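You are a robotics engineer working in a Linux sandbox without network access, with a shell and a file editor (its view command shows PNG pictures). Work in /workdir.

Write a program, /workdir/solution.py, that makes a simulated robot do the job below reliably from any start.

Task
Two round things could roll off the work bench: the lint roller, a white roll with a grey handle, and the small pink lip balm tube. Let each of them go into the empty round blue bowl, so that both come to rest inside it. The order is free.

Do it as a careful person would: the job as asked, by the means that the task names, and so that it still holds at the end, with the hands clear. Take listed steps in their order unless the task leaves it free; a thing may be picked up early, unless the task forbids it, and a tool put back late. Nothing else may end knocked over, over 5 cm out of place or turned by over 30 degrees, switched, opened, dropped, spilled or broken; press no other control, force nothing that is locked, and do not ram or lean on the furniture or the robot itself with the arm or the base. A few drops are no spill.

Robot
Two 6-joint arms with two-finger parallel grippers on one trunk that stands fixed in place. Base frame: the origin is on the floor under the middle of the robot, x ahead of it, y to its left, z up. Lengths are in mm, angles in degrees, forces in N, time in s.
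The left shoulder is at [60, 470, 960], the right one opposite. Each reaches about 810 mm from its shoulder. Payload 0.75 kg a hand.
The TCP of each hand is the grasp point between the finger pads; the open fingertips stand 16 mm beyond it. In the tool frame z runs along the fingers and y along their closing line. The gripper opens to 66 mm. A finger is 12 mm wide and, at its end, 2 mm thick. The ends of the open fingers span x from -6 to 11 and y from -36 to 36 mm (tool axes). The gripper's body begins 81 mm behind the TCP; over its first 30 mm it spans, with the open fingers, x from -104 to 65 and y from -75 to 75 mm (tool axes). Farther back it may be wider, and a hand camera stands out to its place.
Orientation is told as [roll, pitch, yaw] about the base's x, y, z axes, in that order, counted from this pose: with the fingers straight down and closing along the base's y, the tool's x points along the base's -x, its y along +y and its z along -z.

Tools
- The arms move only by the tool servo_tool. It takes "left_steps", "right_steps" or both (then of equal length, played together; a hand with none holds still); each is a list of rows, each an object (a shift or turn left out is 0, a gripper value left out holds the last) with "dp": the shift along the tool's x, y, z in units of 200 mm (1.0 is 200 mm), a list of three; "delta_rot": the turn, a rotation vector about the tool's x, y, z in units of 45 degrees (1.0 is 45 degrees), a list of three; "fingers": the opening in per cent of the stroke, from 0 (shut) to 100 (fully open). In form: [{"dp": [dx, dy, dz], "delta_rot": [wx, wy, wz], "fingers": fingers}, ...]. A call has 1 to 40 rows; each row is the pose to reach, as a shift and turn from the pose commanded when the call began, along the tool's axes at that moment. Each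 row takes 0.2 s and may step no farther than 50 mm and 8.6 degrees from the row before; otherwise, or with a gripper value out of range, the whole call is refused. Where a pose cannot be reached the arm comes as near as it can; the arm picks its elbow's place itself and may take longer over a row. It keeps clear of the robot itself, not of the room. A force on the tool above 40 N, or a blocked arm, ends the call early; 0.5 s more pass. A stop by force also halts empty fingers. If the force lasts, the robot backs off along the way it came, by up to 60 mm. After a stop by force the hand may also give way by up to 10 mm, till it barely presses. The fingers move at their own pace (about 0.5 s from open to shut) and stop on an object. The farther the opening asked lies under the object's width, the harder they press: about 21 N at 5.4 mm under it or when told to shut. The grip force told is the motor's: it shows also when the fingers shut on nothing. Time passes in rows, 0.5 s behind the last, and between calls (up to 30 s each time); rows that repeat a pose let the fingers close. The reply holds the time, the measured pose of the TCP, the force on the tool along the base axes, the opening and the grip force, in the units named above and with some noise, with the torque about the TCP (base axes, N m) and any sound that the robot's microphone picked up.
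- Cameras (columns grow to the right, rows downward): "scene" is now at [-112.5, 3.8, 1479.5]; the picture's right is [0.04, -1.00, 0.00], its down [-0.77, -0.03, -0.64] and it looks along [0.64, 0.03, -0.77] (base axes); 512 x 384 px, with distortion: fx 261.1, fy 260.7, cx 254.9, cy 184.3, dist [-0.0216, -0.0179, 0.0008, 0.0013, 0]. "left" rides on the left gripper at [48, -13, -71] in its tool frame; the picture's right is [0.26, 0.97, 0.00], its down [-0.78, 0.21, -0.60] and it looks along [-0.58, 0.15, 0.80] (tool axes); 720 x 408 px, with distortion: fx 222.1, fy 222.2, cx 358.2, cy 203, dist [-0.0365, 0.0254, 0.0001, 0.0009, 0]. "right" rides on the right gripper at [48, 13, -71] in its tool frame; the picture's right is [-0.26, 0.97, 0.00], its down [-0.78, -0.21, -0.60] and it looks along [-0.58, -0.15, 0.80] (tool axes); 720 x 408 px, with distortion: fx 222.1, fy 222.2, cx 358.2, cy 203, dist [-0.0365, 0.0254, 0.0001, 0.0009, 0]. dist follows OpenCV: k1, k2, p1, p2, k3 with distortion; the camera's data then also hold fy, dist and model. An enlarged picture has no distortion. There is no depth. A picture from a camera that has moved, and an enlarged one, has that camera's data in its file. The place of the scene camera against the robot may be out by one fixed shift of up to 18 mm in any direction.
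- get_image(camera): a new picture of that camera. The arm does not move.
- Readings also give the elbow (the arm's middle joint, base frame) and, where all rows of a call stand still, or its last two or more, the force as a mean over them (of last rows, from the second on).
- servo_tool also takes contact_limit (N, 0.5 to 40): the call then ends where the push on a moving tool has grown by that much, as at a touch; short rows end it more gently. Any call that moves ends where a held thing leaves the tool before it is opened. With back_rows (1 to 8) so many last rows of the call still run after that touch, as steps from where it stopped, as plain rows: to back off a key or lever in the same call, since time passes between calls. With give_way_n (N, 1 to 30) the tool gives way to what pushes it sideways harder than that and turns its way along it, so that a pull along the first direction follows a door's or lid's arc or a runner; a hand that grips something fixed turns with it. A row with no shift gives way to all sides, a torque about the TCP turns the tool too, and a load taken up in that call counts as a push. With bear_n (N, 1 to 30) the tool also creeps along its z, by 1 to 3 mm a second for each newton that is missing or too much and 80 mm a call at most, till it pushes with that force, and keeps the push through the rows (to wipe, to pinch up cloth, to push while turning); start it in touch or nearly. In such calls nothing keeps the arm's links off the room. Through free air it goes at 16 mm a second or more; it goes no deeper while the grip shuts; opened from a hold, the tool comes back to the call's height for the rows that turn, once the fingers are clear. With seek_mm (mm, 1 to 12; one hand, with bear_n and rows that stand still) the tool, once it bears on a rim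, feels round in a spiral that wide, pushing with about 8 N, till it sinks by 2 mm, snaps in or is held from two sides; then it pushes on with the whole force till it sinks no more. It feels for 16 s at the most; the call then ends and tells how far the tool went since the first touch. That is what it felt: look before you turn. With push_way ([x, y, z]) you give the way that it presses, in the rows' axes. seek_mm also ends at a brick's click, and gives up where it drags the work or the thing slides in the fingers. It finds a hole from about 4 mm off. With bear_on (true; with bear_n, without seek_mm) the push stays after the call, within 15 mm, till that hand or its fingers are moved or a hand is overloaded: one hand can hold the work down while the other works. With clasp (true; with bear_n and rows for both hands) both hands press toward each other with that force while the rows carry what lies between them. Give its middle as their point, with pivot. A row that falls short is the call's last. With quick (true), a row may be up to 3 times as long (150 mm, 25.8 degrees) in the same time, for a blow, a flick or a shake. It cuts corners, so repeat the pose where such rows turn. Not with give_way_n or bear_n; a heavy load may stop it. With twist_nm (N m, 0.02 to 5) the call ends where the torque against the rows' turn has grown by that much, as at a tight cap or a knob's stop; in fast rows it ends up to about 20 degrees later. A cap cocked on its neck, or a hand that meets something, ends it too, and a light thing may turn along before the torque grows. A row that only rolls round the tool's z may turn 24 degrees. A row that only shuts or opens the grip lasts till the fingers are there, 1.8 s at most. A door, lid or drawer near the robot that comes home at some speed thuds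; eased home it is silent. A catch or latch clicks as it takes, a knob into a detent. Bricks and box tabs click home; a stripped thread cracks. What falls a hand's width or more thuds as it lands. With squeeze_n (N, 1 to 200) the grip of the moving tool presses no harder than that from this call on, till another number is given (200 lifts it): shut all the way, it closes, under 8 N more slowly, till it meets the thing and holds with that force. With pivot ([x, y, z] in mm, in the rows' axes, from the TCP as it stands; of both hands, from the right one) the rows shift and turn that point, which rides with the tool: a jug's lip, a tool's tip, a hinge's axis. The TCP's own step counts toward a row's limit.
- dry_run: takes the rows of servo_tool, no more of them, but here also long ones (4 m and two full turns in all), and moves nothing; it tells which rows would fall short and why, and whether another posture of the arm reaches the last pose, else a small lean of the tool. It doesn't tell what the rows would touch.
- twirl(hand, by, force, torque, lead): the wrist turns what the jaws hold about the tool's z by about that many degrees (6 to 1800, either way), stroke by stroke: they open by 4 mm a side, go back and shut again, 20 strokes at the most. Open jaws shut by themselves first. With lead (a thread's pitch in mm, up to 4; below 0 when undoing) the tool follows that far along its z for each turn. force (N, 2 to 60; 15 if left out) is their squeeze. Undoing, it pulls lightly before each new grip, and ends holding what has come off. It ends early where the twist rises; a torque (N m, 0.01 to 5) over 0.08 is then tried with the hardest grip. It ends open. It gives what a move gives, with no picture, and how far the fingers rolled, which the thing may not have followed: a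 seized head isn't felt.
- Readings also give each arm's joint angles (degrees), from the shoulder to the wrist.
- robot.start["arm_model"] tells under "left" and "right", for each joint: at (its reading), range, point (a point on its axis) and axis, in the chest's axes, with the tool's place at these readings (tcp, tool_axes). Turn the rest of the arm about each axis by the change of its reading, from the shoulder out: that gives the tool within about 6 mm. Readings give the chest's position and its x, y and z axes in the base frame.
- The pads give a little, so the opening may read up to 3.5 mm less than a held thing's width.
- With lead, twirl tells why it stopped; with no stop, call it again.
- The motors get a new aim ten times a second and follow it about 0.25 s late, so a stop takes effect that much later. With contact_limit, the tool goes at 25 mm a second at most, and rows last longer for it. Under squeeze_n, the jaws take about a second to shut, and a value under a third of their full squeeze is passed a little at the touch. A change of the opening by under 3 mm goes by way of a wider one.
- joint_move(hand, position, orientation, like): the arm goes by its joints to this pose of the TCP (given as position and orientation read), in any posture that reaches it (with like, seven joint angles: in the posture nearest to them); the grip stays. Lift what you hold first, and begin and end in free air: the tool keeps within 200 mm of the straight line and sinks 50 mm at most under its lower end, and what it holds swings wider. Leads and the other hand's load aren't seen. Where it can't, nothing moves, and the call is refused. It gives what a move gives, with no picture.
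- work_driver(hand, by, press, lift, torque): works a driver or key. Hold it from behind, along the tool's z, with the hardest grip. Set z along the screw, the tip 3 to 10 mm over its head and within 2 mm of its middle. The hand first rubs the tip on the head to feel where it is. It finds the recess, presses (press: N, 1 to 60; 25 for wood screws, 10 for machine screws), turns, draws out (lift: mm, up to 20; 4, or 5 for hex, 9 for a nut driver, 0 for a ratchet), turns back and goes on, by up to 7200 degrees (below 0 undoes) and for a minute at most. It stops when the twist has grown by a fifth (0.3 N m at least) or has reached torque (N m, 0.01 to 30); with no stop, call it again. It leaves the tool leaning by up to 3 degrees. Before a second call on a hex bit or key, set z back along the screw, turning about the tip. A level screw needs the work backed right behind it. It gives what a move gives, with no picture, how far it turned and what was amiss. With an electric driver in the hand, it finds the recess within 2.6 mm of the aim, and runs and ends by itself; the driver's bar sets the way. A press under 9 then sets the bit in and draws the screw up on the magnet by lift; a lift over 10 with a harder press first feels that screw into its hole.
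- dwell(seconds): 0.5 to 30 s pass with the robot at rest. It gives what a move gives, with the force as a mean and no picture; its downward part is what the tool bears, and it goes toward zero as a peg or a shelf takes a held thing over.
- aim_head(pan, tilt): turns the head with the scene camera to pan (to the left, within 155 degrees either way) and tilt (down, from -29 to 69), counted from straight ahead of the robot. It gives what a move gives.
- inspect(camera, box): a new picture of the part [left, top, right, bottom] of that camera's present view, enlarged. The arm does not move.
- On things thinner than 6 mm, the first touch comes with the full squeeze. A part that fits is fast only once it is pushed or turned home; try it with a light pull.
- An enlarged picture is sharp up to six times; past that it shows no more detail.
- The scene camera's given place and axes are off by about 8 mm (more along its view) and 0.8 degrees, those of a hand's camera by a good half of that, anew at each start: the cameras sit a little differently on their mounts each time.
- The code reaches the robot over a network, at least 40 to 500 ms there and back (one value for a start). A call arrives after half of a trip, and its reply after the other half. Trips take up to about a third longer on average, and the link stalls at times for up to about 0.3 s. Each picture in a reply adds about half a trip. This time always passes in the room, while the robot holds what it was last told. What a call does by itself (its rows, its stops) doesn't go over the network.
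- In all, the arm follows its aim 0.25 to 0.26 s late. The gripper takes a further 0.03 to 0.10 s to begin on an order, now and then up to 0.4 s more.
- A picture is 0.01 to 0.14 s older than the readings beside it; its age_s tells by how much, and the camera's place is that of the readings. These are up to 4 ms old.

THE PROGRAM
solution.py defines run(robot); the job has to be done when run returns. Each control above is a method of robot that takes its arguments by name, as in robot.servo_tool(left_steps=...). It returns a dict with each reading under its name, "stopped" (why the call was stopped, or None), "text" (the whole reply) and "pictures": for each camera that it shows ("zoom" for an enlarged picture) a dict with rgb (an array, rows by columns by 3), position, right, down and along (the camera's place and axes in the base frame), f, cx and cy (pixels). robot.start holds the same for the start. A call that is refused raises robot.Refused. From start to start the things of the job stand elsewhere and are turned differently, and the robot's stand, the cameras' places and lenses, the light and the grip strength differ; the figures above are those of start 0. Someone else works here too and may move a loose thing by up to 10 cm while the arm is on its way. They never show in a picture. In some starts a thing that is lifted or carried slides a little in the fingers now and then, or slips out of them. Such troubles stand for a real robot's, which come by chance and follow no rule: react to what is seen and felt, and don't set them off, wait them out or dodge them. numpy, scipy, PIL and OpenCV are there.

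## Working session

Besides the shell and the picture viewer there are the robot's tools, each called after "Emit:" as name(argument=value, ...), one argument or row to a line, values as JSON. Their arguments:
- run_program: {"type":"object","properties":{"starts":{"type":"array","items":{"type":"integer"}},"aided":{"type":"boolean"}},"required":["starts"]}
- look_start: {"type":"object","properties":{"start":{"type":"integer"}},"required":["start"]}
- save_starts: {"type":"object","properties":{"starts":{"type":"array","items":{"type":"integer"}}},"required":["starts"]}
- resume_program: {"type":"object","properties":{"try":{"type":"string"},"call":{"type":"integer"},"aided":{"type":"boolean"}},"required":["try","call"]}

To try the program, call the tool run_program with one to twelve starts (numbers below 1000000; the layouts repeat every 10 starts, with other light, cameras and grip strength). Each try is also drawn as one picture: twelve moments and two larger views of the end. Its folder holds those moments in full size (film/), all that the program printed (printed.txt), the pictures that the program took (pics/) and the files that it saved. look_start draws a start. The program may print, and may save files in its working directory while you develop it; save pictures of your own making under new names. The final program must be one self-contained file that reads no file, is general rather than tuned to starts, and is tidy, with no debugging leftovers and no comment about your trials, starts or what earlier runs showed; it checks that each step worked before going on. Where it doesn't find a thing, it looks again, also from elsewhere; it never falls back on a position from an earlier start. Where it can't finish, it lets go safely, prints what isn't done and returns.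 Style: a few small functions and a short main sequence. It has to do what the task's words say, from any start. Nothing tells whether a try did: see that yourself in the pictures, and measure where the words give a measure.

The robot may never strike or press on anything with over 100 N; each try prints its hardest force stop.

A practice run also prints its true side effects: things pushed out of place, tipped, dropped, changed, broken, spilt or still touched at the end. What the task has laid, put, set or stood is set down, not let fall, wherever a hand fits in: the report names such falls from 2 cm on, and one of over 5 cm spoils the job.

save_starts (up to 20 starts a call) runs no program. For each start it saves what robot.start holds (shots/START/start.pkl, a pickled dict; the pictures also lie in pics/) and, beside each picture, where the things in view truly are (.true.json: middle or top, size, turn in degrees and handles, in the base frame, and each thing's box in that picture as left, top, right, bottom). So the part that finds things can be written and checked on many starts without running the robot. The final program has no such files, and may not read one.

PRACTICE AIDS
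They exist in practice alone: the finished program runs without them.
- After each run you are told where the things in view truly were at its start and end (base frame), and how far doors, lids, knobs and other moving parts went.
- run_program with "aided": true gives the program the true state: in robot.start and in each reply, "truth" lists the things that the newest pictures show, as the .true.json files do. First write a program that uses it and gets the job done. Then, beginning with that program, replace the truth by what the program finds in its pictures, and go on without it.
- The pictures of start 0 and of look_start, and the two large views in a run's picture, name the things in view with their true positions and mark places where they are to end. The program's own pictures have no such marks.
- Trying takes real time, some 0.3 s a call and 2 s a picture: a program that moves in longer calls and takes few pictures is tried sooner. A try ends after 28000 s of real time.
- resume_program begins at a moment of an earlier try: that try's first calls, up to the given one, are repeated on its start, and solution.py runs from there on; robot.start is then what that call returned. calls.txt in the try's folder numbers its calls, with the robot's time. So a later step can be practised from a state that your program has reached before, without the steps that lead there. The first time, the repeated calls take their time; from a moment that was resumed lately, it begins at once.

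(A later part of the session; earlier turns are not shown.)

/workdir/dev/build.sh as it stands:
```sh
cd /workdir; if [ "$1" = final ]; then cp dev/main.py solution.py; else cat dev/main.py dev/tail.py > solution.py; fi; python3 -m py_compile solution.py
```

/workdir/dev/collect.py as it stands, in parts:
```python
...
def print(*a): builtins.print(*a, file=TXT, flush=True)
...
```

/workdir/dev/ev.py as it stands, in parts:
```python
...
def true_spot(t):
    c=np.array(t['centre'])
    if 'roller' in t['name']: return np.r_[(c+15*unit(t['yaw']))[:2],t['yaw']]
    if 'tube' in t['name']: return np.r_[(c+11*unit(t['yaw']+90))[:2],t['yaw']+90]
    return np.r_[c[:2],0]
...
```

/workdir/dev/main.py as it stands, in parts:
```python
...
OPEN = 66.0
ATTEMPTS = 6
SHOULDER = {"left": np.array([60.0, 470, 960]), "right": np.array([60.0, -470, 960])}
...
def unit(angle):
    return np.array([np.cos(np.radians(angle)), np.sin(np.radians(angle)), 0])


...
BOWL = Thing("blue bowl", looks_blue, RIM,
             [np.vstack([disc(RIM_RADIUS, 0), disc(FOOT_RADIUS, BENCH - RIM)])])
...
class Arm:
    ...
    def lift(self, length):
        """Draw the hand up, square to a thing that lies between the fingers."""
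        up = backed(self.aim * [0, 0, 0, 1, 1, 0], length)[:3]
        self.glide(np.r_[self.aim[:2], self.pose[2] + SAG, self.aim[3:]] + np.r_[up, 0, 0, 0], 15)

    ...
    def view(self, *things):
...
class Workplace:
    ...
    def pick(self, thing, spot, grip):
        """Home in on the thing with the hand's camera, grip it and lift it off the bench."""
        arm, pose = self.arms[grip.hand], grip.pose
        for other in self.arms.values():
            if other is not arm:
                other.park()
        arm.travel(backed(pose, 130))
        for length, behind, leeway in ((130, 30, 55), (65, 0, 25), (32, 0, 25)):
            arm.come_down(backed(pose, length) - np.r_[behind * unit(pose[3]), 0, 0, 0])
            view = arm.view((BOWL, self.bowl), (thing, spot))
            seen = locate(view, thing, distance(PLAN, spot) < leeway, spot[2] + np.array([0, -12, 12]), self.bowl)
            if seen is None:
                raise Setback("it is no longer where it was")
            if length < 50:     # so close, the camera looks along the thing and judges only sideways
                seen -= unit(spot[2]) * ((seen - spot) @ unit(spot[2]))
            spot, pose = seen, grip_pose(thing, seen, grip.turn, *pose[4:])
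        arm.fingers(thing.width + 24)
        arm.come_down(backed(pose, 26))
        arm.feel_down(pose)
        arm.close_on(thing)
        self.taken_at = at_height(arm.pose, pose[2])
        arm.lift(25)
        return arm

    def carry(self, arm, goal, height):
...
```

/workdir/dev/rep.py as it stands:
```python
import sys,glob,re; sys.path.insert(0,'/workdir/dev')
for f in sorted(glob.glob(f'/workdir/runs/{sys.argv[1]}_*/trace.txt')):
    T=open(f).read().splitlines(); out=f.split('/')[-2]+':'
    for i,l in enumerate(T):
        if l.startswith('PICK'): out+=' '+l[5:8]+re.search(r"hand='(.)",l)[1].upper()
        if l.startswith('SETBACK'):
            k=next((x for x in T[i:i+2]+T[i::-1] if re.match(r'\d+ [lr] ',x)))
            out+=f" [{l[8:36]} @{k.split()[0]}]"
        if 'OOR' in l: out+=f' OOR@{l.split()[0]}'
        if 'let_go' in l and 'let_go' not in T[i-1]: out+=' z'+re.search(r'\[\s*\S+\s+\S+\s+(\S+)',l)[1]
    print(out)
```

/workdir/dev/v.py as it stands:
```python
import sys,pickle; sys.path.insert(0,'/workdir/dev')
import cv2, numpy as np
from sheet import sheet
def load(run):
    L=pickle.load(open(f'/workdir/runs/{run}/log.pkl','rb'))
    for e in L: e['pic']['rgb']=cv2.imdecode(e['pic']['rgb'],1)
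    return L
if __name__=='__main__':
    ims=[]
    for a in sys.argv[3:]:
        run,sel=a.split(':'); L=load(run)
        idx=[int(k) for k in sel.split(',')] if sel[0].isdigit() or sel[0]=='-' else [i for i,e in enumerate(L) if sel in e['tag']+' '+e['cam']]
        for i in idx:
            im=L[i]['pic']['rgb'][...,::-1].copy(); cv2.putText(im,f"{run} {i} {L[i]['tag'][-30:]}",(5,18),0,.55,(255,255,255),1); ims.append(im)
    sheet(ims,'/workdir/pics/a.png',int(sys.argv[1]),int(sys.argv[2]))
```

Emit:
run_program(
  starts=[20,21,22,23,24,25,26,27,28,29,30,38],
  aided=true,
)

```text
start 20: the program ran to its end; ended at 237 s after 142 calls; force stops 0; side effects: none; picture: runs/012_start20/film.png
truly, at the start (base frame, mm): lint roller middle [528.0, -178.0, 786.0], turned -20.0 degrees; blue wash bowl middle [566.0, 113.0, 806.0], turned -135.0 degrees; pink lip balm tube middle [344.0, 52.0, 770.0], turned -135.0 degrees
truly, at the end (base frame, mm): lint roller middle [546.0, 114.0, 801.0], turned -36.0 degrees; blue wash bowl middle [555.0, 115.0, 806.0], turned -134.0 degrees; pink lip balm tube middle [584.0, 154.0, 774.0], turned -125.0 degrees
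truly, parts that move: lavender mist bottle button slides from 0 (shut) to 4 (open) mm: -0 at the start, -0 to -0 on the way, -0 at the end; small clear mist bottle button on the bench slides from 0 (shut) to 4 (open) mm: -0 at the start, -0 to -0 on the way, -0 at the end; amber spray bottle trigger on the bench turns from 0 (shut) to 20 (open) degrees: -0 at the start, -0 to -0 on the way, -0 at the end; left bench drawer slides from 0 (shut) to 310 (open) mm: 0 at the start, 0 to 0 on the way, 0 at the end
lint roller: it slipped out of the fingers
The lip balm tube lies in the bowl.
The lint roller lies in the bowl.

start 21: the program ran to its end; ended at 255 s after 153 calls; force stops 0; side effects: none; picture: runs/012_start21/film.png
truly, at the start (base frame, mm): lint roller middle [542.0, -255.0, 786.0], turned -44.0 degrees; blue wash bowl middle [528.0, 49.0, 806.0], turned 147.0 degrees; pink lip balm tube middle [344.0, -19.0, 770.0], turned -135.0 degrees
truly, at the end (base frame, mm): lint roller middle [507.0, 54.0, 801.0], turned -37.0 degrees; blue wash bowl middle [515.0, 53.0, 806.0], turned 147.0 degrees; pink lip balm tube middle [539.0, 94.0, 774.0], turned -130.0 degrees
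truly, parts that move: lavender mist bottle button slides from 0 (shut) to 4 (open) mm: -0 at the start, -0 to -0 on the way, -0 at the end; left bench drawer slides from 0 (shut) to 310 (open) mm: 0 at the start, 0 to 0 on the way, 0 at the end; small clear mist bottle button on the bench slides from 0 (shut) to 4 (open) mm: -0 at the start, -0 to -0 on the way, -0 at the end; amber spray bottle trigger on the bench turns from 0 (shut) to 20 (open) degrees: -0 at the start, -0 to -0 on the way, -0 at the end
The lip balm tube lies in the bowl.
The lint roller lies in the bowl.

start 22: the program ran to its end; ended at 230 s after 160 calls; force stops 0; side effects: none; picture: runs/012_start22/film.png
truly, at the start (base frame, mm): lint roller middle [629.0, -192.0, 786.0], turned -48.0 degrees; blue wash bowl middle [601.0, 78.0, 806.0], turned -135.0 degrees; pink lip balm tube middle [380.0, 16.0, 770.0], turned -135.0 degrees
truly, at the end (base frame, mm): lint roller middle [581.0, 82.0, 801.0], turned -36.0 degrees; blue wash bowl middle [588.0, 81.0, 806.0], turned -136.0 degrees; pink lip balm tube middle [614.0, 116.0, 774.0], turned -129.0 degrees
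truly, parts that move: lavender mist bottle button slides from 0 (shut) to 4 (open) mm: -0 at the start, -0 to -0 on the way, -0 at the end; small clear mist bottle button on the bench slides from 0 (shut) to 4 (open) mm: -0 at the start, -0 to -0 on the way, -0 at the end; left bench drawer slides from 0 (shut) to 310 (open) mm: 0 at the start, 0 to 0 on the way, 0 at the end; amber spray bottle trigger on the bench turns from 0 (shut) to 20 (open) degrees: -0 at the start, -0 to -0 on the way, -0 at the end
The lip balm tube lies in the bowl.
The lint roller lies in the bowl.

start 23: the program ran to its end; ended at 303 s after 208 calls; force stops 0; side effects: none; picture: runs/012_start23/film.png
truly, at the start (base frame, mm): lint roller middle [457.0, -120.0, 786.0], turned -47.0 degrees; blue wash bowl middle [619.0, 113.0, 806.0], turned -135.0 degrees; pink lip balm tube middle [380.0, 16.0, 770.0], turned -135.0 degrees
truly, at the end (base frame, mm): lint roller middle [599.0, 116.0, 800.0], turned -35.0 degrees; blue wash bowl middle [608.0, 117.0, 806.0], turned -134.0 degrees; pink lip balm tube middle [625.0, 157.0, 774.0], turned -121.0 degrees
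truly, parts that move: lavender mist bottle button slides from 0 (shut) to 4 (open) mm: -0 at the start, -0 to -0 on the way, -0 at the end; small clear mist bottle button on the bench slides from 0 (shut) to 4 (open) mm: -0 at the start, -0 to -0 on the way, -0 at the end; left bench drawer slides from 0 (shut) to 310 (open) mm: 0 at the start, 0 to 0 on the way, 0 at the end; amber spray bottle trigger on the bench turns from 0 (shut) to 20 (open) degrees: -0 at the start, -0 to -0 on the way, -0 at the end; white mist bottle button on the bench slides from 0 (shut) to 4 (open) mm: -0 at the start, -0 to -0 on the way, -0 at the end
lint roller: it is no longer where it was
lint roller: it slipped out of the fingers
The lip balm tube lies in the bowl.
The lint roller lies in the bowl.

start 24: the program ran to its end; ended at 222 s after 157 calls; force stops 0; side effects: none; picture: runs/012_start24/film.png
truly, at the start (base frame, mm): lint roller middle [447.0, -175.0, 786.0], turned 131.0 degrees; blue wash bowl middle [581.0, 105.0, 806.0], turned -124.0 degrees; pink lip balm tube middle [344.0, -19.0, 770.0], turned -135.0 degrees
truly, at the end (base frame, mm): lint roller middle [550.0, 115.0, 801.0], turned -36.0 degrees; blue wash bowl middle [556.0, 113.0, 806.0], turned -122.0 degrees; pink lip balm tube middle [584.0, 148.0, 774.0], turned -127.0 degrees
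truly, parts that move: lavender mist bottle button slides from 0 (shut) to 4 (open) mm: -0 at the start, -0 to -0 on the way, -0 at the end; small clear mist bottle button on the bench slides from 0 (shut) to 4 (open) mm: -0 at the start, -0 to -0 on the way, -0 at the end; left bench drawer slides from 0 (shut) to 310 (open) mm: 0 at the start, 0 to 0 on the way, 0 at the end; amber spray bottle trigger on the bench turns from 0 (shut) to 20 (open) degrees: -0 at the start, -0 to -0 on the way, -0 at the end; soap pump slides from 0 (shut) to 13 (open) mm: -0 at the start, -0 to -0 on the way, -0 at the end
The lip balm tube lies in the bowl.
The lint roller lies in the bowl.

start 25: the program ran to its end; ended at 232 s after 164 calls; force stops 0; side effects: none; picture: runs/012_start25/film.png
truly, at the start (base frame, mm): lint roller middle [489.0, -112.0, 786.0], turned -63.0 degrees; blue wash bowl middle [591.0, 102.0, 806.0], turned 118.0 degrees; pink lip balm tube middle [380.0, 16.0, 770.0], turned -135.0 degrees
truly, at the end (base frame, mm): lint roller middle [567.0, 113.0, 800.0], turned -34.0 degrees; blue wash bowl middle [572.0, 108.0, 806.0], turned 119.0 degrees; pink lip balm tube middle [598.0, 151.0, 774.0], turned -123.0 degrees
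truly, parts that move: lavender mist bottle button slides from 0 (shut) to 4 (open) mm: -0 at the start, -0 to -0 on the way, -0 at the end; small clear mist bottle button on the bench slides from 0 (shut) to 4 (open) mm: -0 at the start, -0 to -0 on the way, -0 at the end; left bench drawer slides from 0 (shut) to 310 (open) mm: 0 at the start, 0 to 0 on the way, 0 at the end; amber spray bottle trigger on the bench turns from 0 (shut) to 20 (open) degrees: -0 at the start, -0 to -0 on the way, -0 at the end
The lip balm tube lies in the bowl.
The lint roller lies in the bowl.

start 26: the program ran to its end; ended at 249 s after 161 calls; force stops 0; side effects: none; picture: runs/012_start26/film.png
truly, at the start (base frame, mm): lint roller middle [521.0, -90.0, 786.0], turned 122.0 degrees; blue wash bowl middle [636.0, 113.0, 806.0], turned -135.0 degrees; pink lip balm tube middle [415.0, 51.0, 770.0], turned -135.0 degrees
truly, at the end (base frame, mm): lint roller middle [618.0, 102.0, 806.0], turned 153.0 degrees; blue wash bowl middle [619.0, 112.0, 806.0], turned -137.0 degrees; pink lip balm tube middle [632.0, 148.0, 774.0], turned -119.0 degrees
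truly, parts that move: lavender mist bottle button slides from 0 (shut) to 4 (open) mm: -0 at the start, -0 to -0 on the way, -0 at the end; small clear mist bottle button on the bench slides from 0 (shut) to 4 (open) mm: -0 at the start, -0 to -0 on the way, -0 at the end; left bench drawer slides from 0 (shut) to 310 (open) mm: 0 at the start, 0 to 0 on the way, 0 at the end; amber spray bottle trigger on the bench turns from 0 (shut) to 20 (open) degrees: -0 at the start, -0 to -0 on the way, -0 at the end
The lip balm tube lies in the bowl.
The lint roller lies in the bowl.

start 27: the program ran to its end; ended at 284 s after 163 calls; force stops 0; side effects: none; picture: runs/012_start27/film.png
truly, at the start (base frame, mm): lint roller middle [503.0, -93.0, 786.0], turned -35.0 degrees; blue wash bowl middle [641.0, 141.0, 806.0], turned -147.0 degrees; pink lip balm tube middle [415.0, 51.0, 770.0], turned -135.0 degrees
truly, at the end (base frame, mm): lint roller middle [625.0, 147.0, 801.0], turned -28.0 degrees; blue wash bowl middle [629.0, 143.0, 806.0], turned -147.0 degrees; pink lip balm tube middle [654.0, 186.0, 774.0], turned -119.0 degrees
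truly, parts that move: lavender mist bottle button slides from 0 (shut) to 4 (open) mm: -0 at the start, -0 to -0 on the way, -0 at the end; small clear mist bottle button on the bench slides from 0 (shut) to 4 (open) mm: -0 at the start, -0 to -0 on the way, -0 at the end; left bench drawer slides from 0 (shut) to 310 (open) mm: 0 at the start, 0 to 0 on the way, 0 at the end; amber spray bottle trigger on the bench turns from 0 (shut) to 20 (open) degrees: -0 at the start, -0 to -0 on the way, -0 at the end
The lip balm tube lies in the bowl.
The lint roller lies in the bowl.

start 28: the program ran to its end; ended at 175 s after 111 calls; force stops 0; side effects: none; picture: runs/012_start28/film.png
truly, at the start (base frame, mm): lint roller middle [446.0, 54.0, 786.0], turned -45.0 degrees; blue wash bowl middle [615.0, 206.0, 806.0], turned -53.0 degrees; pink lip balm tube middle [344.0, 51.0, 770.0], turned -135.0 degrees
truly, at the end (base frame, mm): lint roller middle [603.0, 207.0, 801.0], turned -24.0 degrees; blue wash bowl middle [609.0, 205.0, 806.0], turned -53.0 degrees; pink lip balm tube middle [623.0, 254.0, 774.0], turned -114.0 degrees
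truly, parts that move: lavender mist bottle button slides from 0 (shut) to 4 (open) mm: -0 at the start, -0 to -0 on the way, -0 at the end; small clear mist bottle button on the bench slides from 0 (shut) to 4 (open) mm: -0 at the start, -0 to -0 on the way, -0 at the end; left bench drawer slides from 0 (shut) to 310 (open) mm: 0 at the start, 0 to 0 on the way, 0 at the end; amber spray bottle trigger on the bench turns from 0 (shut) to 20 (open) degrees: -0 at the start, -0 to -0 on the way, -0 at the end; soap pump slides from 0 (shut) to 13 (open) mm: -0 at the start, -0 to -0 on the way, -0 at the end
The lip balm tube lies in the bowl.
The lint roller lies in the bowl.

start 29: the program ran to its end; ended at 367 s after 241 calls; force stops 0; side effects: none; picture: runs/012_start29/film.png
truly, at the start (base frame, mm): lint roller middle [591.0, -137.0, 786.0], turned 129.0 degrees; blue wash bowl middle [636.0, 113.0, 806.0], turned -135.0 degrees; pink lip balm tube middle [415.0, 51.0, 770.0], turned -135.0 degrees
truly, at the end (base frame, mm): lint roller middle [627.0, 130.0, 803.0], turned -28.0 degrees; blue wash bowl middle [631.0, 128.0, 806.0], turned -132.0 degrees; pink lip balm tube middle [651.0, 186.0, 774.0], turned -117.0 degrees
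truly, parts that move: lavender mist bottle button slides from 0 (shut) to 4 (open) mm: -0 at the start, -0 to -0 on the way, -0 at the end; small clear mist bottle button on the bench slides from 0 (shut) to 4 (open) mm: -0 at the start, -0 to -0 on the way, -0 at the end; left bench drawer slides from 0 (shut) to 310 (open) mm: 0 at the start, 0 to 0 on the way, 0 at the end; amber spray bottle trigger on the bench turns from 0 (shut) to 20 (open) degrees: -0 at the start, -0 to -0 on the way, -0 at the end
lint roller: it slipped out of the fingers
lint roller: it is no longer where it was
The lip balm tube lies in the bowl.
The lint roller lies in the bowl.

start 30: the program ran to its end; ended at 236 s after 150 calls; force stops 0; side effects: none; picture: runs/012_start30/film.png
truly, at the start (base frame, mm): lint roller middle [528.0, -178.0, 786.0], turned -20.0 degrees; blue wash bowl middle [566.0, 113.0, 806.0], turned -135.0 degrees; pink lip balm tube middle [344.0, 51.0, 770.0], turned -135.0 degrees
truly, at the end (base frame, mm): lint roller middle [540.0, 116.0, 801.0], turned -37.0 degrees; blue wash bowl middle [550.0, 118.0, 806.0], turned -134.0 degrees; pink lip balm tube middle [573.0, 156.0, 774.0], turned -127.0 degrees
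truly, parts that move: lavender mist bottle button slides from 0 (shut) to 4 (open) mm: -0 at the start, -0 to -0 on the way, -0 at the end; small clear mist bottle button on the bench slides from 0 (shut) to 4 (open) mm: -0 at the start, -0 to -0 on the way, -0 at the end; left bench drawer slides from 0 (shut) to 310 (open) mm: 0 at the start, 0 to 0 on the way, 0 at the end; amber spray bottle trigger on the bench turns from 0 (shut) to 20 (open) degrees: -0 at the start, -0 to -0 on the way, -0 at the end
The lip balm tube lies in the bowl.
The lint roller lies in the bowl.

start 38: the program ran to its end; ended at 277 s after 167 calls; force stops 0; side effects: none; picture: runs/012_start38/film.png
truly, at the start (base frame, mm): lint roller middle [446.0, 55.0, 786.0], turned -45.0 degrees; blue wash bowl middle [615.0, 207.0, 806.0], turned -53.0 degrees; pink lip balm tube middle [344.0, 52.0, 770.0], turned -135.0 degrees; clear spray hood middle [757.0, -35.0, 855.0], turned -50.0 degrees
truly, at the end (base frame, mm): lint roller middle [608.0, 217.0, 801.0], turned -23.0 degrees; blue wash bowl middle [613.0, 214.0, 806.0], turned -53.0 degrees; pink lip balm tube middle [628.0, 262.0, 774.0], turned -115.0 degrees
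truly, parts that move: lavender mist bottle button slides from 0 (shut) to 4 (open) mm: -0 at the start, -0 to -0 on the way, -0 at the end; small clear mist bottle button on the bench slides from 0 (shut) to 4 (open) mm: -0 at the start, -0 to -0 on the way, -0 at the end; left bench drawer slides from 0 (shut) to 310 (open) mm: 0 at the start, 0 to 0 on the way, 0 at the end; amber spray bottle trigger on the bench turns from 0 (shut) to 20 (open) degrees: -0 at the start, -0 to -0 on the way, -0 at the end; soap pump slides from 0 (shut) to 13 (open) mm: -0 at the start, -0 to -0 on the way, -0 at the end
lint roller: it is no longer where it was
The lip balm tube lies in the bowl.
The lint roller lies in the bowl.
```

```bash
cd /workdir && python3 dev/rep.py 012; for s in 20 23 29; do echo == $s; awk '/SETBACK it slipped/{print prev2; print prev; print; getline; print; f=1} f&&/PIC/{print; f=0} {prev2=prev; prev=$0}' runs/012_start$s/trace.txt | cut -c1-190; done
cat > dev/t13.py <<'E'
import sys,glob,pickle; sys.path.insert(0,'/workdir/dev')
from ev import *
np.set_printoptions(suppress=True,precision=0,linewidth=200)
for a in sys.argv[1:]:
  for f in sorted(glob.glob(f'runs/{a}_*/log.pkl')):
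    L=pickle.load(open(f,'rb')); out=f.split('/')[1]; last=None
    for i,e in enumerate(L):
        for h in ('left','right'):
            g=e['gaps'][h]
            if e['cam']=='scene' and 10<g<56 and 'survey' not in e['tag']:
                n='lint roller' if g>30 else 'pink lip balm tube'
                if n not in e['truth']: continue
                t=e['truth'][n]; s=true_spot(t); p=e['poses'][h]; d=np.r_[s[:2]-p[:2],0]
                out+=(f" |{n[0]}{h[0].upper()}" if (n,h)!=last else '')+f" ({d@unit(s[2]):.0f},{t['centre'][2]-p[2]:.0f})"; last=(n,h)
    print(out)
E
python3 dev/t13.py 011 012
```

```text
012_start20: lipL z785.1 linR [it slipped out of the finger @84] linL z806.4
012_start21: lipL z787.3 linR z788. linL z806.8
012_start22: lipL z785.1 linR z787.4 linL z792.1
012_start23: lipL z784.9 linR [it is no longer where it was @73] linR [it slipped out of the finger @103] linR z788.9 linL z808.2
012_start24: lipL z782.1 linR z788.1 linL z802.2
012_start25: lipL z787.7 linR z785. linL z804.4
012_start26: lipL z787.2 linR z786.9 linL z811.7
012_start27: lipL z784.8 linR z787.5 linL z804.8
012_start28: lipL z787.5 linL z801.2
012_start29: lipL z787.4 linR z812.3 linL [it slipped out of the finger @119] linR [it is no longer where it was @139] linR z788.5 linL z805.3
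012_start30: lipL z785.3 linR z788.7 linL z804.1
012_start38: lipL z787.6 linL [it is no longer where it was @71] linL z795.1 linL z803.7
== 20
   > locate ('blue bowl', array([551.6, 120.1,   5.9]), [0.87, 0.87, 0.87]) 0.2s
83 r 137.1 set_down/carry [ 535.5 -187.4  811.4  -19.2   -2.1    8.1] lag [ -6.9   0.4 -21.9  -0.3  -1.3  -2. ] F [-2.5, -1.0, -7.9] gap 48.6   
SETBACK it slipped out of the fingers
84 r 141.3 set_down/carry [441.8 -34.2 827.7 -32.2  14.2   9.8] lag [  7.7 -13.8  -5.6   0.4  -1.8  -0.2] F [-2.2, -3.8, -0.8] gap 0.0 stopped in row 17 (right hand): the held thing left the
90 PIC 19 scene survey/track_bowl/head_views {'lint': (448, -30, 786, -36.0, 0), 'blue': (556, 114, 806, -134.0, 0), 'pink': (585, 154, 774, -125.0, 90)}
== 23
102 PIC 23 scene track_bowl/head_views {'lint': (503, -197, 807, -48.0, 3), 'blue': (616, 112, 806, -134.0, 0), 'pink': (634, 151, 774, -122.0, 90)}
   > locate ('blue bowl', array([611.6, 114. , -42.8]), [0.85, 0.85, 0.85]) 0.1s
SETBACK it slipped out of the fingers
103 r 153.0 set_down/carry [ 486.4 -106.5  834.8  -39.     4.3    9.8] lag [ 22.1 -71.4   0.9  -7.8  -3.7  -0.2] F [11.1, 11.7, -1.7] gap 0.0 stopped in row 11 (right hand): the held thing l
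109 PIC 24 scene survey/track_bowl/head_views {'lint': (491, -150, 786, -46.0, 0), 'blue': (616, 112, 806, -134.0, 0), 'pink': (634, 151, 774, -122.0, 90)}
== 29
118 PIC 25 scene lay_in_bowl/track_bowl/head_views {'lint': (496, -48, 800, 108.0, 2), 'blue': (634, 114, 806, -135.0, 0), 'pink': (646, 155, 774, -120.0, 90)}
   > locate ('blue bowl', array([635.1, 115.7,   9.1]), [0.84, 0.84, 0.84]) 0.1s
SETBACK it slipped out of the fingers
119 l 176.4 lay_in_bowl/carry [486.6 -29.2 905.1 -76.   19.3  22.8] lag [  1.2  -3.  -33.4  -0.4  -0.9  -1.5] F [1.9, -2.5, 4.9] gap 0.0 stopped in row 8 (left hand): the held thing left the
124 PIC 26 scene survey/track_bowl/head_views {'lint': (549, -44, 786, 98.0, 144), 'blue': (634, 115, 806, -135.0, 0), 'pink': (647, 155, 774, -120.0, 90)}
011_start3 |pL (12,-8) (12,-6) (13,-7) |lR (17,-0) |lL (20,-5) (17,-9) (17,-8)
011_start4 |pL (14,-12) (17,-6) (17,-7) |lR (-2,-4) |lL (1,-3) (3,-1) (1,-2)
011_start5 |pL (6,-8) (5,-10) (5,-10) |lR (-4,-3) |lL (-8,-3) (-7,2) (-8,1)
011_start6 |pL (-1,-10) (7,-13) (6,-14) |lL (6,-4) (1,-3) (2,-3)
011_start7 |pL (19,-5) (16,-7) (17,-7) |lR (3,-4) |lL (-2,-2) (-2,-1) (-2,-2)
011_start9 |pL (12,-7) (10,-9) (10,-9) |lR (0,-1) |lL (-8,-3) (-8,-3) (-9,-4)
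012_start20 |pL (12,-11) (13,-9) (13,-9) |lR (-2,-22) |lL (9,-1) (7,-5) (8,-5)
012_start21 |pL (6,-9) (4,-10) (3,-10) |lR (3,-2) |lL (-9,-3) (-9,0) (-9,1)
012_start22 |pL (15,-6) (15,-8) (14,-8) |lR (0,-3) |lL (-7,-1) (-5,2) (-4,8)
012_start23 |pL (12,-8) (13,-6) (13,-7) |lR (9,-3) (13,-2) |lL (2,-2) (2,-3) (2,-3)
012_start24 |pL (16,-10) (18,-4) (19,-5) |lR (-4,-3) |lL (1,-2) (2,-1) (1,-0)
012_start25 |pL (6,-8) (7,-10) (7,-10) |lR (-3,-1) |lL (-7,-1) (-7,2) (-7,1)
012_start26 |pL (2,-9) (8,-11) (8,-12) |lR (7,0) |lL (4,-3) (-1,-5) (-1,-4)
012_start27 |pL (20,-6) (15,-7) (16,-8) |lR (7,-3) |lL (-2,-3) (-3,-2) (-2,-4)
012_start28 |pL (11,-9) (10,-11) (9,-11) |lL (0,-1) (1,-0) (1,-0)
012_start29 |pL (10,-7) (10,-10) (10,-13) |lR (-0,-22) |lL (-7,-4) |lR (-0,-2) |lL (-6,-3) (-7,-4) (-7,-4)
012_start30 |pL (12,-10) (13,-9) (13,-9) |lR (-1,-3) |lL (4,-2) (2,-3) (3,-3)
012_start38 |pL (9,-9) (9,-11) (8,-11) |lL (-15,-14) (2,-3) (1,-2) (1,-2)
```

```bash
cd /workdir && for s in 20 29 38; do echo == $s; grep -A9 "close_on" runs/012_start$s/trace.txt | grep -v "> " | grep -v "gap 1[78]\|'pink': (3\|'pink': (41" | awk '/close_on/{n++} n==1' | head -9 | cut -c1-190; done; echo == 22;  awk '/close_on/{n++} n==3' runs/012_start22/trace.txt | grep -v "> " | cut -c1-180 | sed 's/lay_in_bowl\///; s/\/nudge//' | head -28
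```

```text
== 20
80 r 132.4 _pk2/pick/close_on/fingers [ 540.1 -185.4  786.5  -19.    -0.5    9.6] lag [-2.2  2.7  1.1 -0.1  0.3 -0.5] F [-2.7, -2.3, 4.1] gap 50.2   
81 r 135.1 _pk2/pick/lift [ 535.9 -187.3  810.   -19.2   -2.1    8.2] lag [ -6.5   0.5 -21.5  -0.3  -1.3  -1.9] F [2.1, 0.6, -8.0] gap 48.8   
82 PIC 18 scene track_bowl/head_views {'lint': (520, -181, 788, -22.0, 2), 'blue': (556, 114, 806, -134.0, 0), 'pink': (585, 154, 774, -125.0, 90)}
83 r 137.1 set_down/carry [ 535.5 -187.4  811.4  -19.2   -2.1    8.1] lag [ -6.9   0.4 -21.9  -0.3  -1.3  -2. ] F [-2.5, -1.0, -7.9] gap 48.6   
SETBACK it slipped out of the fingers
84 r 141.3 set_down/carry [441.8 -34.2 827.7 -32.2  14.2   9.8] lag [  7.7 -13.8  -5.6   0.4  -1.8  -0.2] F [-2.2, -3.8, -0.8] gap 0.0 stopped in row 17 (right hand): the held thing left the
85 r 143.5 survey/clear_away/park/travel/lift [433.9 -47.2 874.2 -32.1  12.3   9.6] lag [ -2.   -3.7 -17.1   0.   -1.9  -0.2] F [1.7, 3.2, -8.3] gap 0.0   
86 r 145.3 survey/clear_away/park/travel [436.2 -44.6 944.3 -32.1  12.3   9.6] lag [  0.3  -1.1 -18.7   0.   -1.9  -0.2] F [-0.8, -0.9, -7.7] gap 0.0   
87 r 147.1 survey/clear_away/park/travel/fingers [436.5 -44.2 946.8 -32.2  12.6   9.6] lag [  0.6  -0.7 -16.2  -0.   -1.6  -0.2] F [11.5, 14.6, 0.9] gap 66.0   
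== 29
79 r 116.4 _pk2/pick/close_on/fingers [ 581.6 -126.3  789.2  -48.7   11.9   10.3] lag [ 0.8  1.9  3.4 -0.2  0.1 -0.4] F [-23.5, -17.9, 2.5] gap 49.8   
80 r 118.8 _pk2/pick/lift [ 573.8 -132.2  807.5  -49.     9.7   10. ] lag [ -3.2  -0.7 -26.2  -0.4  -2.1  -0.6] F [16.8, 11.9, -7.9] gap 50.1   
81 PIC 18 scene track_bowl/head_views {'lint': (586, -142, 786, 128.0, 11), 'blue': (634, 114, 806, -135.0, 0), 'pink': (646, 155, 774, -120.0, 90)}
82 r 122.3 set_down/carry [492.  -39.2 816.1 -69.   22.3  10.7] lag [ -1.7  -4.3 -17.6   0.3  -1.7   0.7] F [-0.8, -2.2, -5.6] gap 50.1   
83 r 123.5 set_down/come_down/nudge [497.  -32.8 816.8 -69.7  25.    9.5] lag [ 1.6 -2.1 -5.  -0.1 -0.7  0.2] F [8.4, 9.9, 1.2] gap 50.1   
84 r 124.7 set_down/come_down/nudge [492.8 -32.7 811.4 -69.2  24.6   9.7] lag [ 0.7  0.1  2.2 -0.1 -0.1 -0.1] F [5.4, 4.8, 2.9] gap 50.1   
85 r 125.9 set_down/come_down/nudge [491.8 -33.6 806.6 -69.1  24.3   9.9] lag [-1.2  1.5  4.6  0.1  0.2 -0.2] F [-3.9, -3.3, 4.8] gap 50.1   
86 r 127.2 set_down/feel_down/nudge [492.2 -33.1 806.2 -69.1  24.4   9.8] lag [-1.1  2.2  8.2  0.   0.4 -0.3] F [-12.7, -15.7, 6.9] gap 50.1   
87 r 128.4 set_down/feel_down/nudge [492.9 -32.8 806.2 -69.1  24.6   9.7] lag [-0.3  3.2 12.2  0.   0.7 -0.6] F [-5.3, -5.0, 10.2] gap 50.1   
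== 38
95 l 160.4 _pk2/pick/close_on/fingers [544.7  69.2 801.  -60.2  35.9   2.6] lag [ -2.8  -1.2 -10.6  -0.8  -0.4  -1.1] F [-10.7, 11.5, 0.4] gap 51.0   
96 l 162.2 _pk2/pick/lift [534.   66.7 813.6 -60.9  35.7   1.1] lag [ -0.8   3.9 -27.6  -1.5  -0.6  -2.5] F [16.4, -18.9, -10.1] gap 51.0   
97 PIC 23 scene track_bowl/head_views {'lint': (522, 94, 800, -60.0, 30), 'blue': (614, 215, 806, -53.0, 0), 'pink': (630, 263, 774, -115.0, 90)}
98 l 166.3 set_down/carry [461.5  41.4 819.4 -46.9  -0.1   1.6] lag [ -3.4   1.2 -21.8  -0.2  -0.1  -2.4] F [26.3, -27.5, -5.2] gap 51.0   
99 l 167.9 set_down/come_down/nudge [463.4  40.9 800.5 -46.7   0.1   3.7] lag [ -4.8   2.  -24.   -0.2  -0.   -2.7] F [24.5, -25.8, -6.6] gap 51.0   
100 l 169.3 set_down/feel_down/nudge [465.2  39.  801.  -46.7   0.    4.7] lag [ -3.3   0.2 -15.5  -0.2  -0.1  -1.8] F [18.4, -20.8, -2.8] gap 51.0   
101 l 170.7 set_down/feel_down/nudge [464.7  40.  798.7 -46.7   0.    4.5] lag [ -2.3  -0.5 -13.8  -0.2  -0.2  -1. ] F [13.9, -16.3, -4.8] gap 51.0   
102 l 172.1 set_down/feel_down/nudge [463.4  41.4 799.9 -46.7   0.1   3.8] lag [-2.7  0.2 -8.6 -0.2 -0.1 -1. ] F [-15.0, 16.0, -2.2] gap 51.0   
103 l 173.6 set_down/feel_down/nudge [464.1  40.8 800.9 -46.7   0.1   4. ] lag [-2.3  0.3 -3.6 -0.2 -0.1 -0.8] F [-15.8, 16.1, -0.4] gap 51.0   
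== 22
128 l 183.2 _pk2/pick/close_on/fingers [457.6 -40.6 787.7 -34.8   9.9  32.8] lag [-0.9 -0.4  4.3 -0.2 -0.1  0.2] F [-8.0, 11.1, 2.7] gap 50.4   
129 l 184.9 _pk2/pick/lift [453.  -36.  805.4 -35.   10.9  30.2] lag [ -3.1   7.8 -26.9  -0.4   0.9  -2.5] F [-0.7, 3.7, -8.6] gap 50.4   
130 PIC 25 scene track_bowl/head_views {'lint': (432, -28, 804, -36.0, 1), 'blue': (596, 76, 806, -135.0, 0), 'pink': (622, 112, 774, -128.0, 90)}
131 l 187.4 carry [453.6 -37.9 910.9 -34.9  11.   30.4] lag [ -0.1   2.  -27.6  -0.3   1.   -2.3] F [3.1, -3.4, -9.5] gap 50.4   
132 l 190.8 carry [564.7  93.8 916.4 -36.   -0.3  22. ] lag [ -1.9  -0.8 -22.1   0.   -0.3  -2. ] F [5.0, -4.3, -6.4] gap 50.4   
133 l 192.4 come_down [583.   82.9 919.5 -36.   -0.1  25.8] lag [-1.6 -0.5  1.  -0.  -0.4 -0.2] F [-9.4, 6.7, 0.2] gap 50.4   
134 l 193.8 come_down [591.4  76.4 897.1 -35.9  -0.1  24.2] lag [-1.7 -0.3 -0.4  0.1 -0.5  0. ] F [-27.8, 21.6, -4.0] gap 50.4   
135 PIC 26 scene track_bowl/head_views {'lint': (573, 86, 899, -37.0, 11), 'blue': (596, 76, 806, -135.0, 0), 'pink': (622, 112, 774, -128.0, 90)}
136 l 195.9 come_down [596.9  72.6 840.8 -36.1   0.1  24. ] lag [-0.4 -0.8  4.9  0.  -0.4  0. ] F [0.9, 0.4, 3.3] gap 48.8   
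137 l 197.1 come_down [596.3  73.2 834.4 -36.1   0.1  24.1] lag [ 0.4 -0.8  3.8  0.  -0.3  0.1] F [7.0, -5.0, 4.1] gap 48.8   
138 PIC 27 scene track_bowl/head_views {'lint': (579, 82, 842, -36.0, 12), 'blue': (596, 76, 806, -135.0, 0), 'pink': (622, 112, 774, -128.0, 90)}
139 l 198.6 feel_down [596.6  72.7 831.8 -36.1   0.1  24.2] lag [ 0.8 -1.3  5.2  0.  -0.3  0.2] F [6.3, -4.5, 4.9] gap 48.8   
140 l 199.8 feel_down [596.6  72.7 828.2 -36.1   0.1  24.2] lag [ 1.2 -1.8  5.6  0.  -0.3  0.3] F [5.9, -4.1, 4.0] gap 48.8   
141 l 201.0 feel_down [595.7  73.3 823.1 -36.1   0.1  24.1] lag [ 0.8 -1.6  4.5 -0.  -0.2  0.3] F [7.0, -5.3, 4.5] gap 48.8   
142 l 202.2 feel_down [596.   73.3 821.2 -36.1   0.1  24.2] lag [ 0.7 -1.5  6.6 -0.  -0.2  0.5] F [3.9, -2.9, 4.4] gap 48.8   
143 l 203.4 feel_down [595.1  74.2 815.  -36.1   0.1  23.7] lag [-0.2 -0.5  4.4 -0.  -0.2  0.1] F [-7.5, 5.5, 3.2] gap 48.8   
144 l 204.6 feel_down [594.   74.1 807.7 -36.1   0.   23.2] lag [-2.1  0.4  1.1 -0.1 -0.2 -0.7] F [-23.2, 17.1, 3.2] gap 48.8   
145 l 205.8 feel_down [598.   71.1 808.2 -36.1   0.   24.8] lag [ 0.2 -1.6  5.6 -0.2 -0.2  0. ] F [7.2, -4.1, 3.1] gap 48.8   
146 l 207.0 feel_down [595.2  73.3 801.2 -36.   -0.1  24.3] lag [-0.4 -1.5  2.6 -0.2 -0.4  0.3] F [11.0, -7.8, 2.9] gap 48.8   
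147 l 208.2 feel_down [594.5  74.2 795.7 -35.7  -0.1  23.5] lag [-1.6 -0.4  1.1  0.1 -0.5 -0.2] F [-25.8, 20.3, 2.1] gap 48.8   
148 l 209.4 feel_down [596.6  72.9 793.6 -36.1   0.1  24. ] lag [-0.5 -0.6  3.   0.1 -0.4 -0.2] F [-9.3, 6.9, 3.6] gap 48.8   
149 l 210.6 feel_down [597.8  72.2 792.9 -36.    0.1  24.5] lag [ 1.7 -1.6  5.4  0.2 -0.3  0.3] F [3.5, -1.1, 3.7] gap 48.8   
150 l 211.8 feel_down [597.6  72.2 791.8 -35.9   0.2  24.8] lag [ 3.8 -2.5  6.7  0.3 -0.1  1.1] F [25.2, -16.3, 4.9] gap 48.8   
151 l 214.0 let_go/fingers [597.9  72.  792.1 -36.    0.2  24.9] lag [ 4.1 -2.7  7.   0.2 -0.1  1.2] F [-11.2, 8.5, -0.6] gap 54.8   
152 l 215.8 let_go/fingers [598.1  72.2 792.5 -36.    0.3  24.9] lag [ 4.3 -2.5  7.4  0.2 -0.   1.2] F [-11.2, 8.8, -0.3] gap 65.8   
153 l 217.8 survey/clear_away/park/travel/lift [589.1  77.5 832.5 -35.9   0.   21.5] lag [ -4.6   3.  -25.    0.3  -0.3  -2.2] F [-4.4, 3.5, -8.0] gap 65.8   
154 l 219.6 survey/clear_away/park/travel [561.7  99.  945.7 -35.9   0.   22.5] lag [  1.8  -0.7 -17.3   0.3  -0.3  -1.2] F [23.6, -17.7, 1.3] gap 65.8   
155 l 223.4 survey/clear_away/park/travel [ 261.9  379.1 1060.9  -29.9   -0.6    0.4] lag [ 1.9 -0.9  0.9  0.1 -0.6  0.4] F [10.0, -5.7, 4.8] gap 65.8   
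```

```bash
cd /workdir && cat > dev/t14.py <<'E'
import sys,glob,pickle; import numpy as np
for f in sorted(glob.glob(f'runs/{sys.argv[1]}_*/log.pkl')):
    try: L=pickle.load(open(f,'rb'))
    except Exception as x: continue
    if isinstance(L,dict): continue
    last={}; held=False; out=''
    for i,e in enumerate(L):
        T=e.get('truth',{}) if isinstance(e,dict) else {}
        if isinstance(T,list): T={q['name']:q for q in T}
        for n,t in T.items():
            if n[:4] not in ('lint','blue','pink'): continue
            c=np.array(t['centre'])
            if n in last and np.linalg.norm(c-last[n])>30 and abs(c[2]-last[n][2])<1.5 and (n[0]=='b' or 'pick' in e.get('tag','') or n[0]=='p' and c[2]<771): out+=f" {n[:4]}@{i} {last[n][:2]}->{c[:2]} {e.get('tag','')[-18:]}"
            last[n]=c
    if out: print(f.split('/')[1],out)
E
python3 dev/t14.py '0*' | cut -c1-220
```

```text
007_start16  blue@6 [636. 113.]->[682. 176.] high lint roller
008_start0  lint@17 [ 528. -178.]->[ 580. -211.] _pk2/pick/view
009_start1  lint@17 [ 542. -255.]->[ 582. -188.] _pk2/pick/view
010_start2  lint@23 [450. -49.]->[ 478. -135.] _pk2/pick/view
010_start9  lint@16 [ 591. -137.]->[ 588. -200.] _pk2/pick/view
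011_start3  lint@23 [448. -54.]->[473.  21.] _pk2/pick/view
011_start4  lint@16 [ 447. -175.]->[ 513. -213.] _pk2/pick/view
011_start5  lint@16 [ 489. -112.]->[ 503. -161.] _pk2/pick/view
011_start6  lint@16 [521. -90.]->[480. -42.] _pk2/pick/view
011_start9  lint@16 [ 591. -137.]->[ 583. -188.] _pk2/pick/view
012_start23  lint@16 [ 457. -120.]->[ 510. -189.] _pk2/pick/view
012_start38  lint@16 [446.  55.]->[524.  92.] _pk2/pick/view
```

```bash
cd /workdir && cp dev/main.py dev/main_v012.py && python3 - <<'E'
s=open('dev/main.py').read()
def rep(a,b):
    global s
    assert s.count(a)==1,(s.count(a),a)
    s=s.replace(a,b)
rep('''        arm.lift(25)
        return arm
''','''        self.held_view(arm, spot)
        arm.lift(25)
        self.held_view(arm, spot)
        return arm

    def held_view(self, arm, spot):
        return arm.view((BOWL, self.bowl), (arm.load, spot))
''')
rep("ATTEMPTS = 6","ATTEMPTS = 8")
open('dev/main.py','w').write(s)
E
sh dev/build.sh
```

```text
(no output)
```

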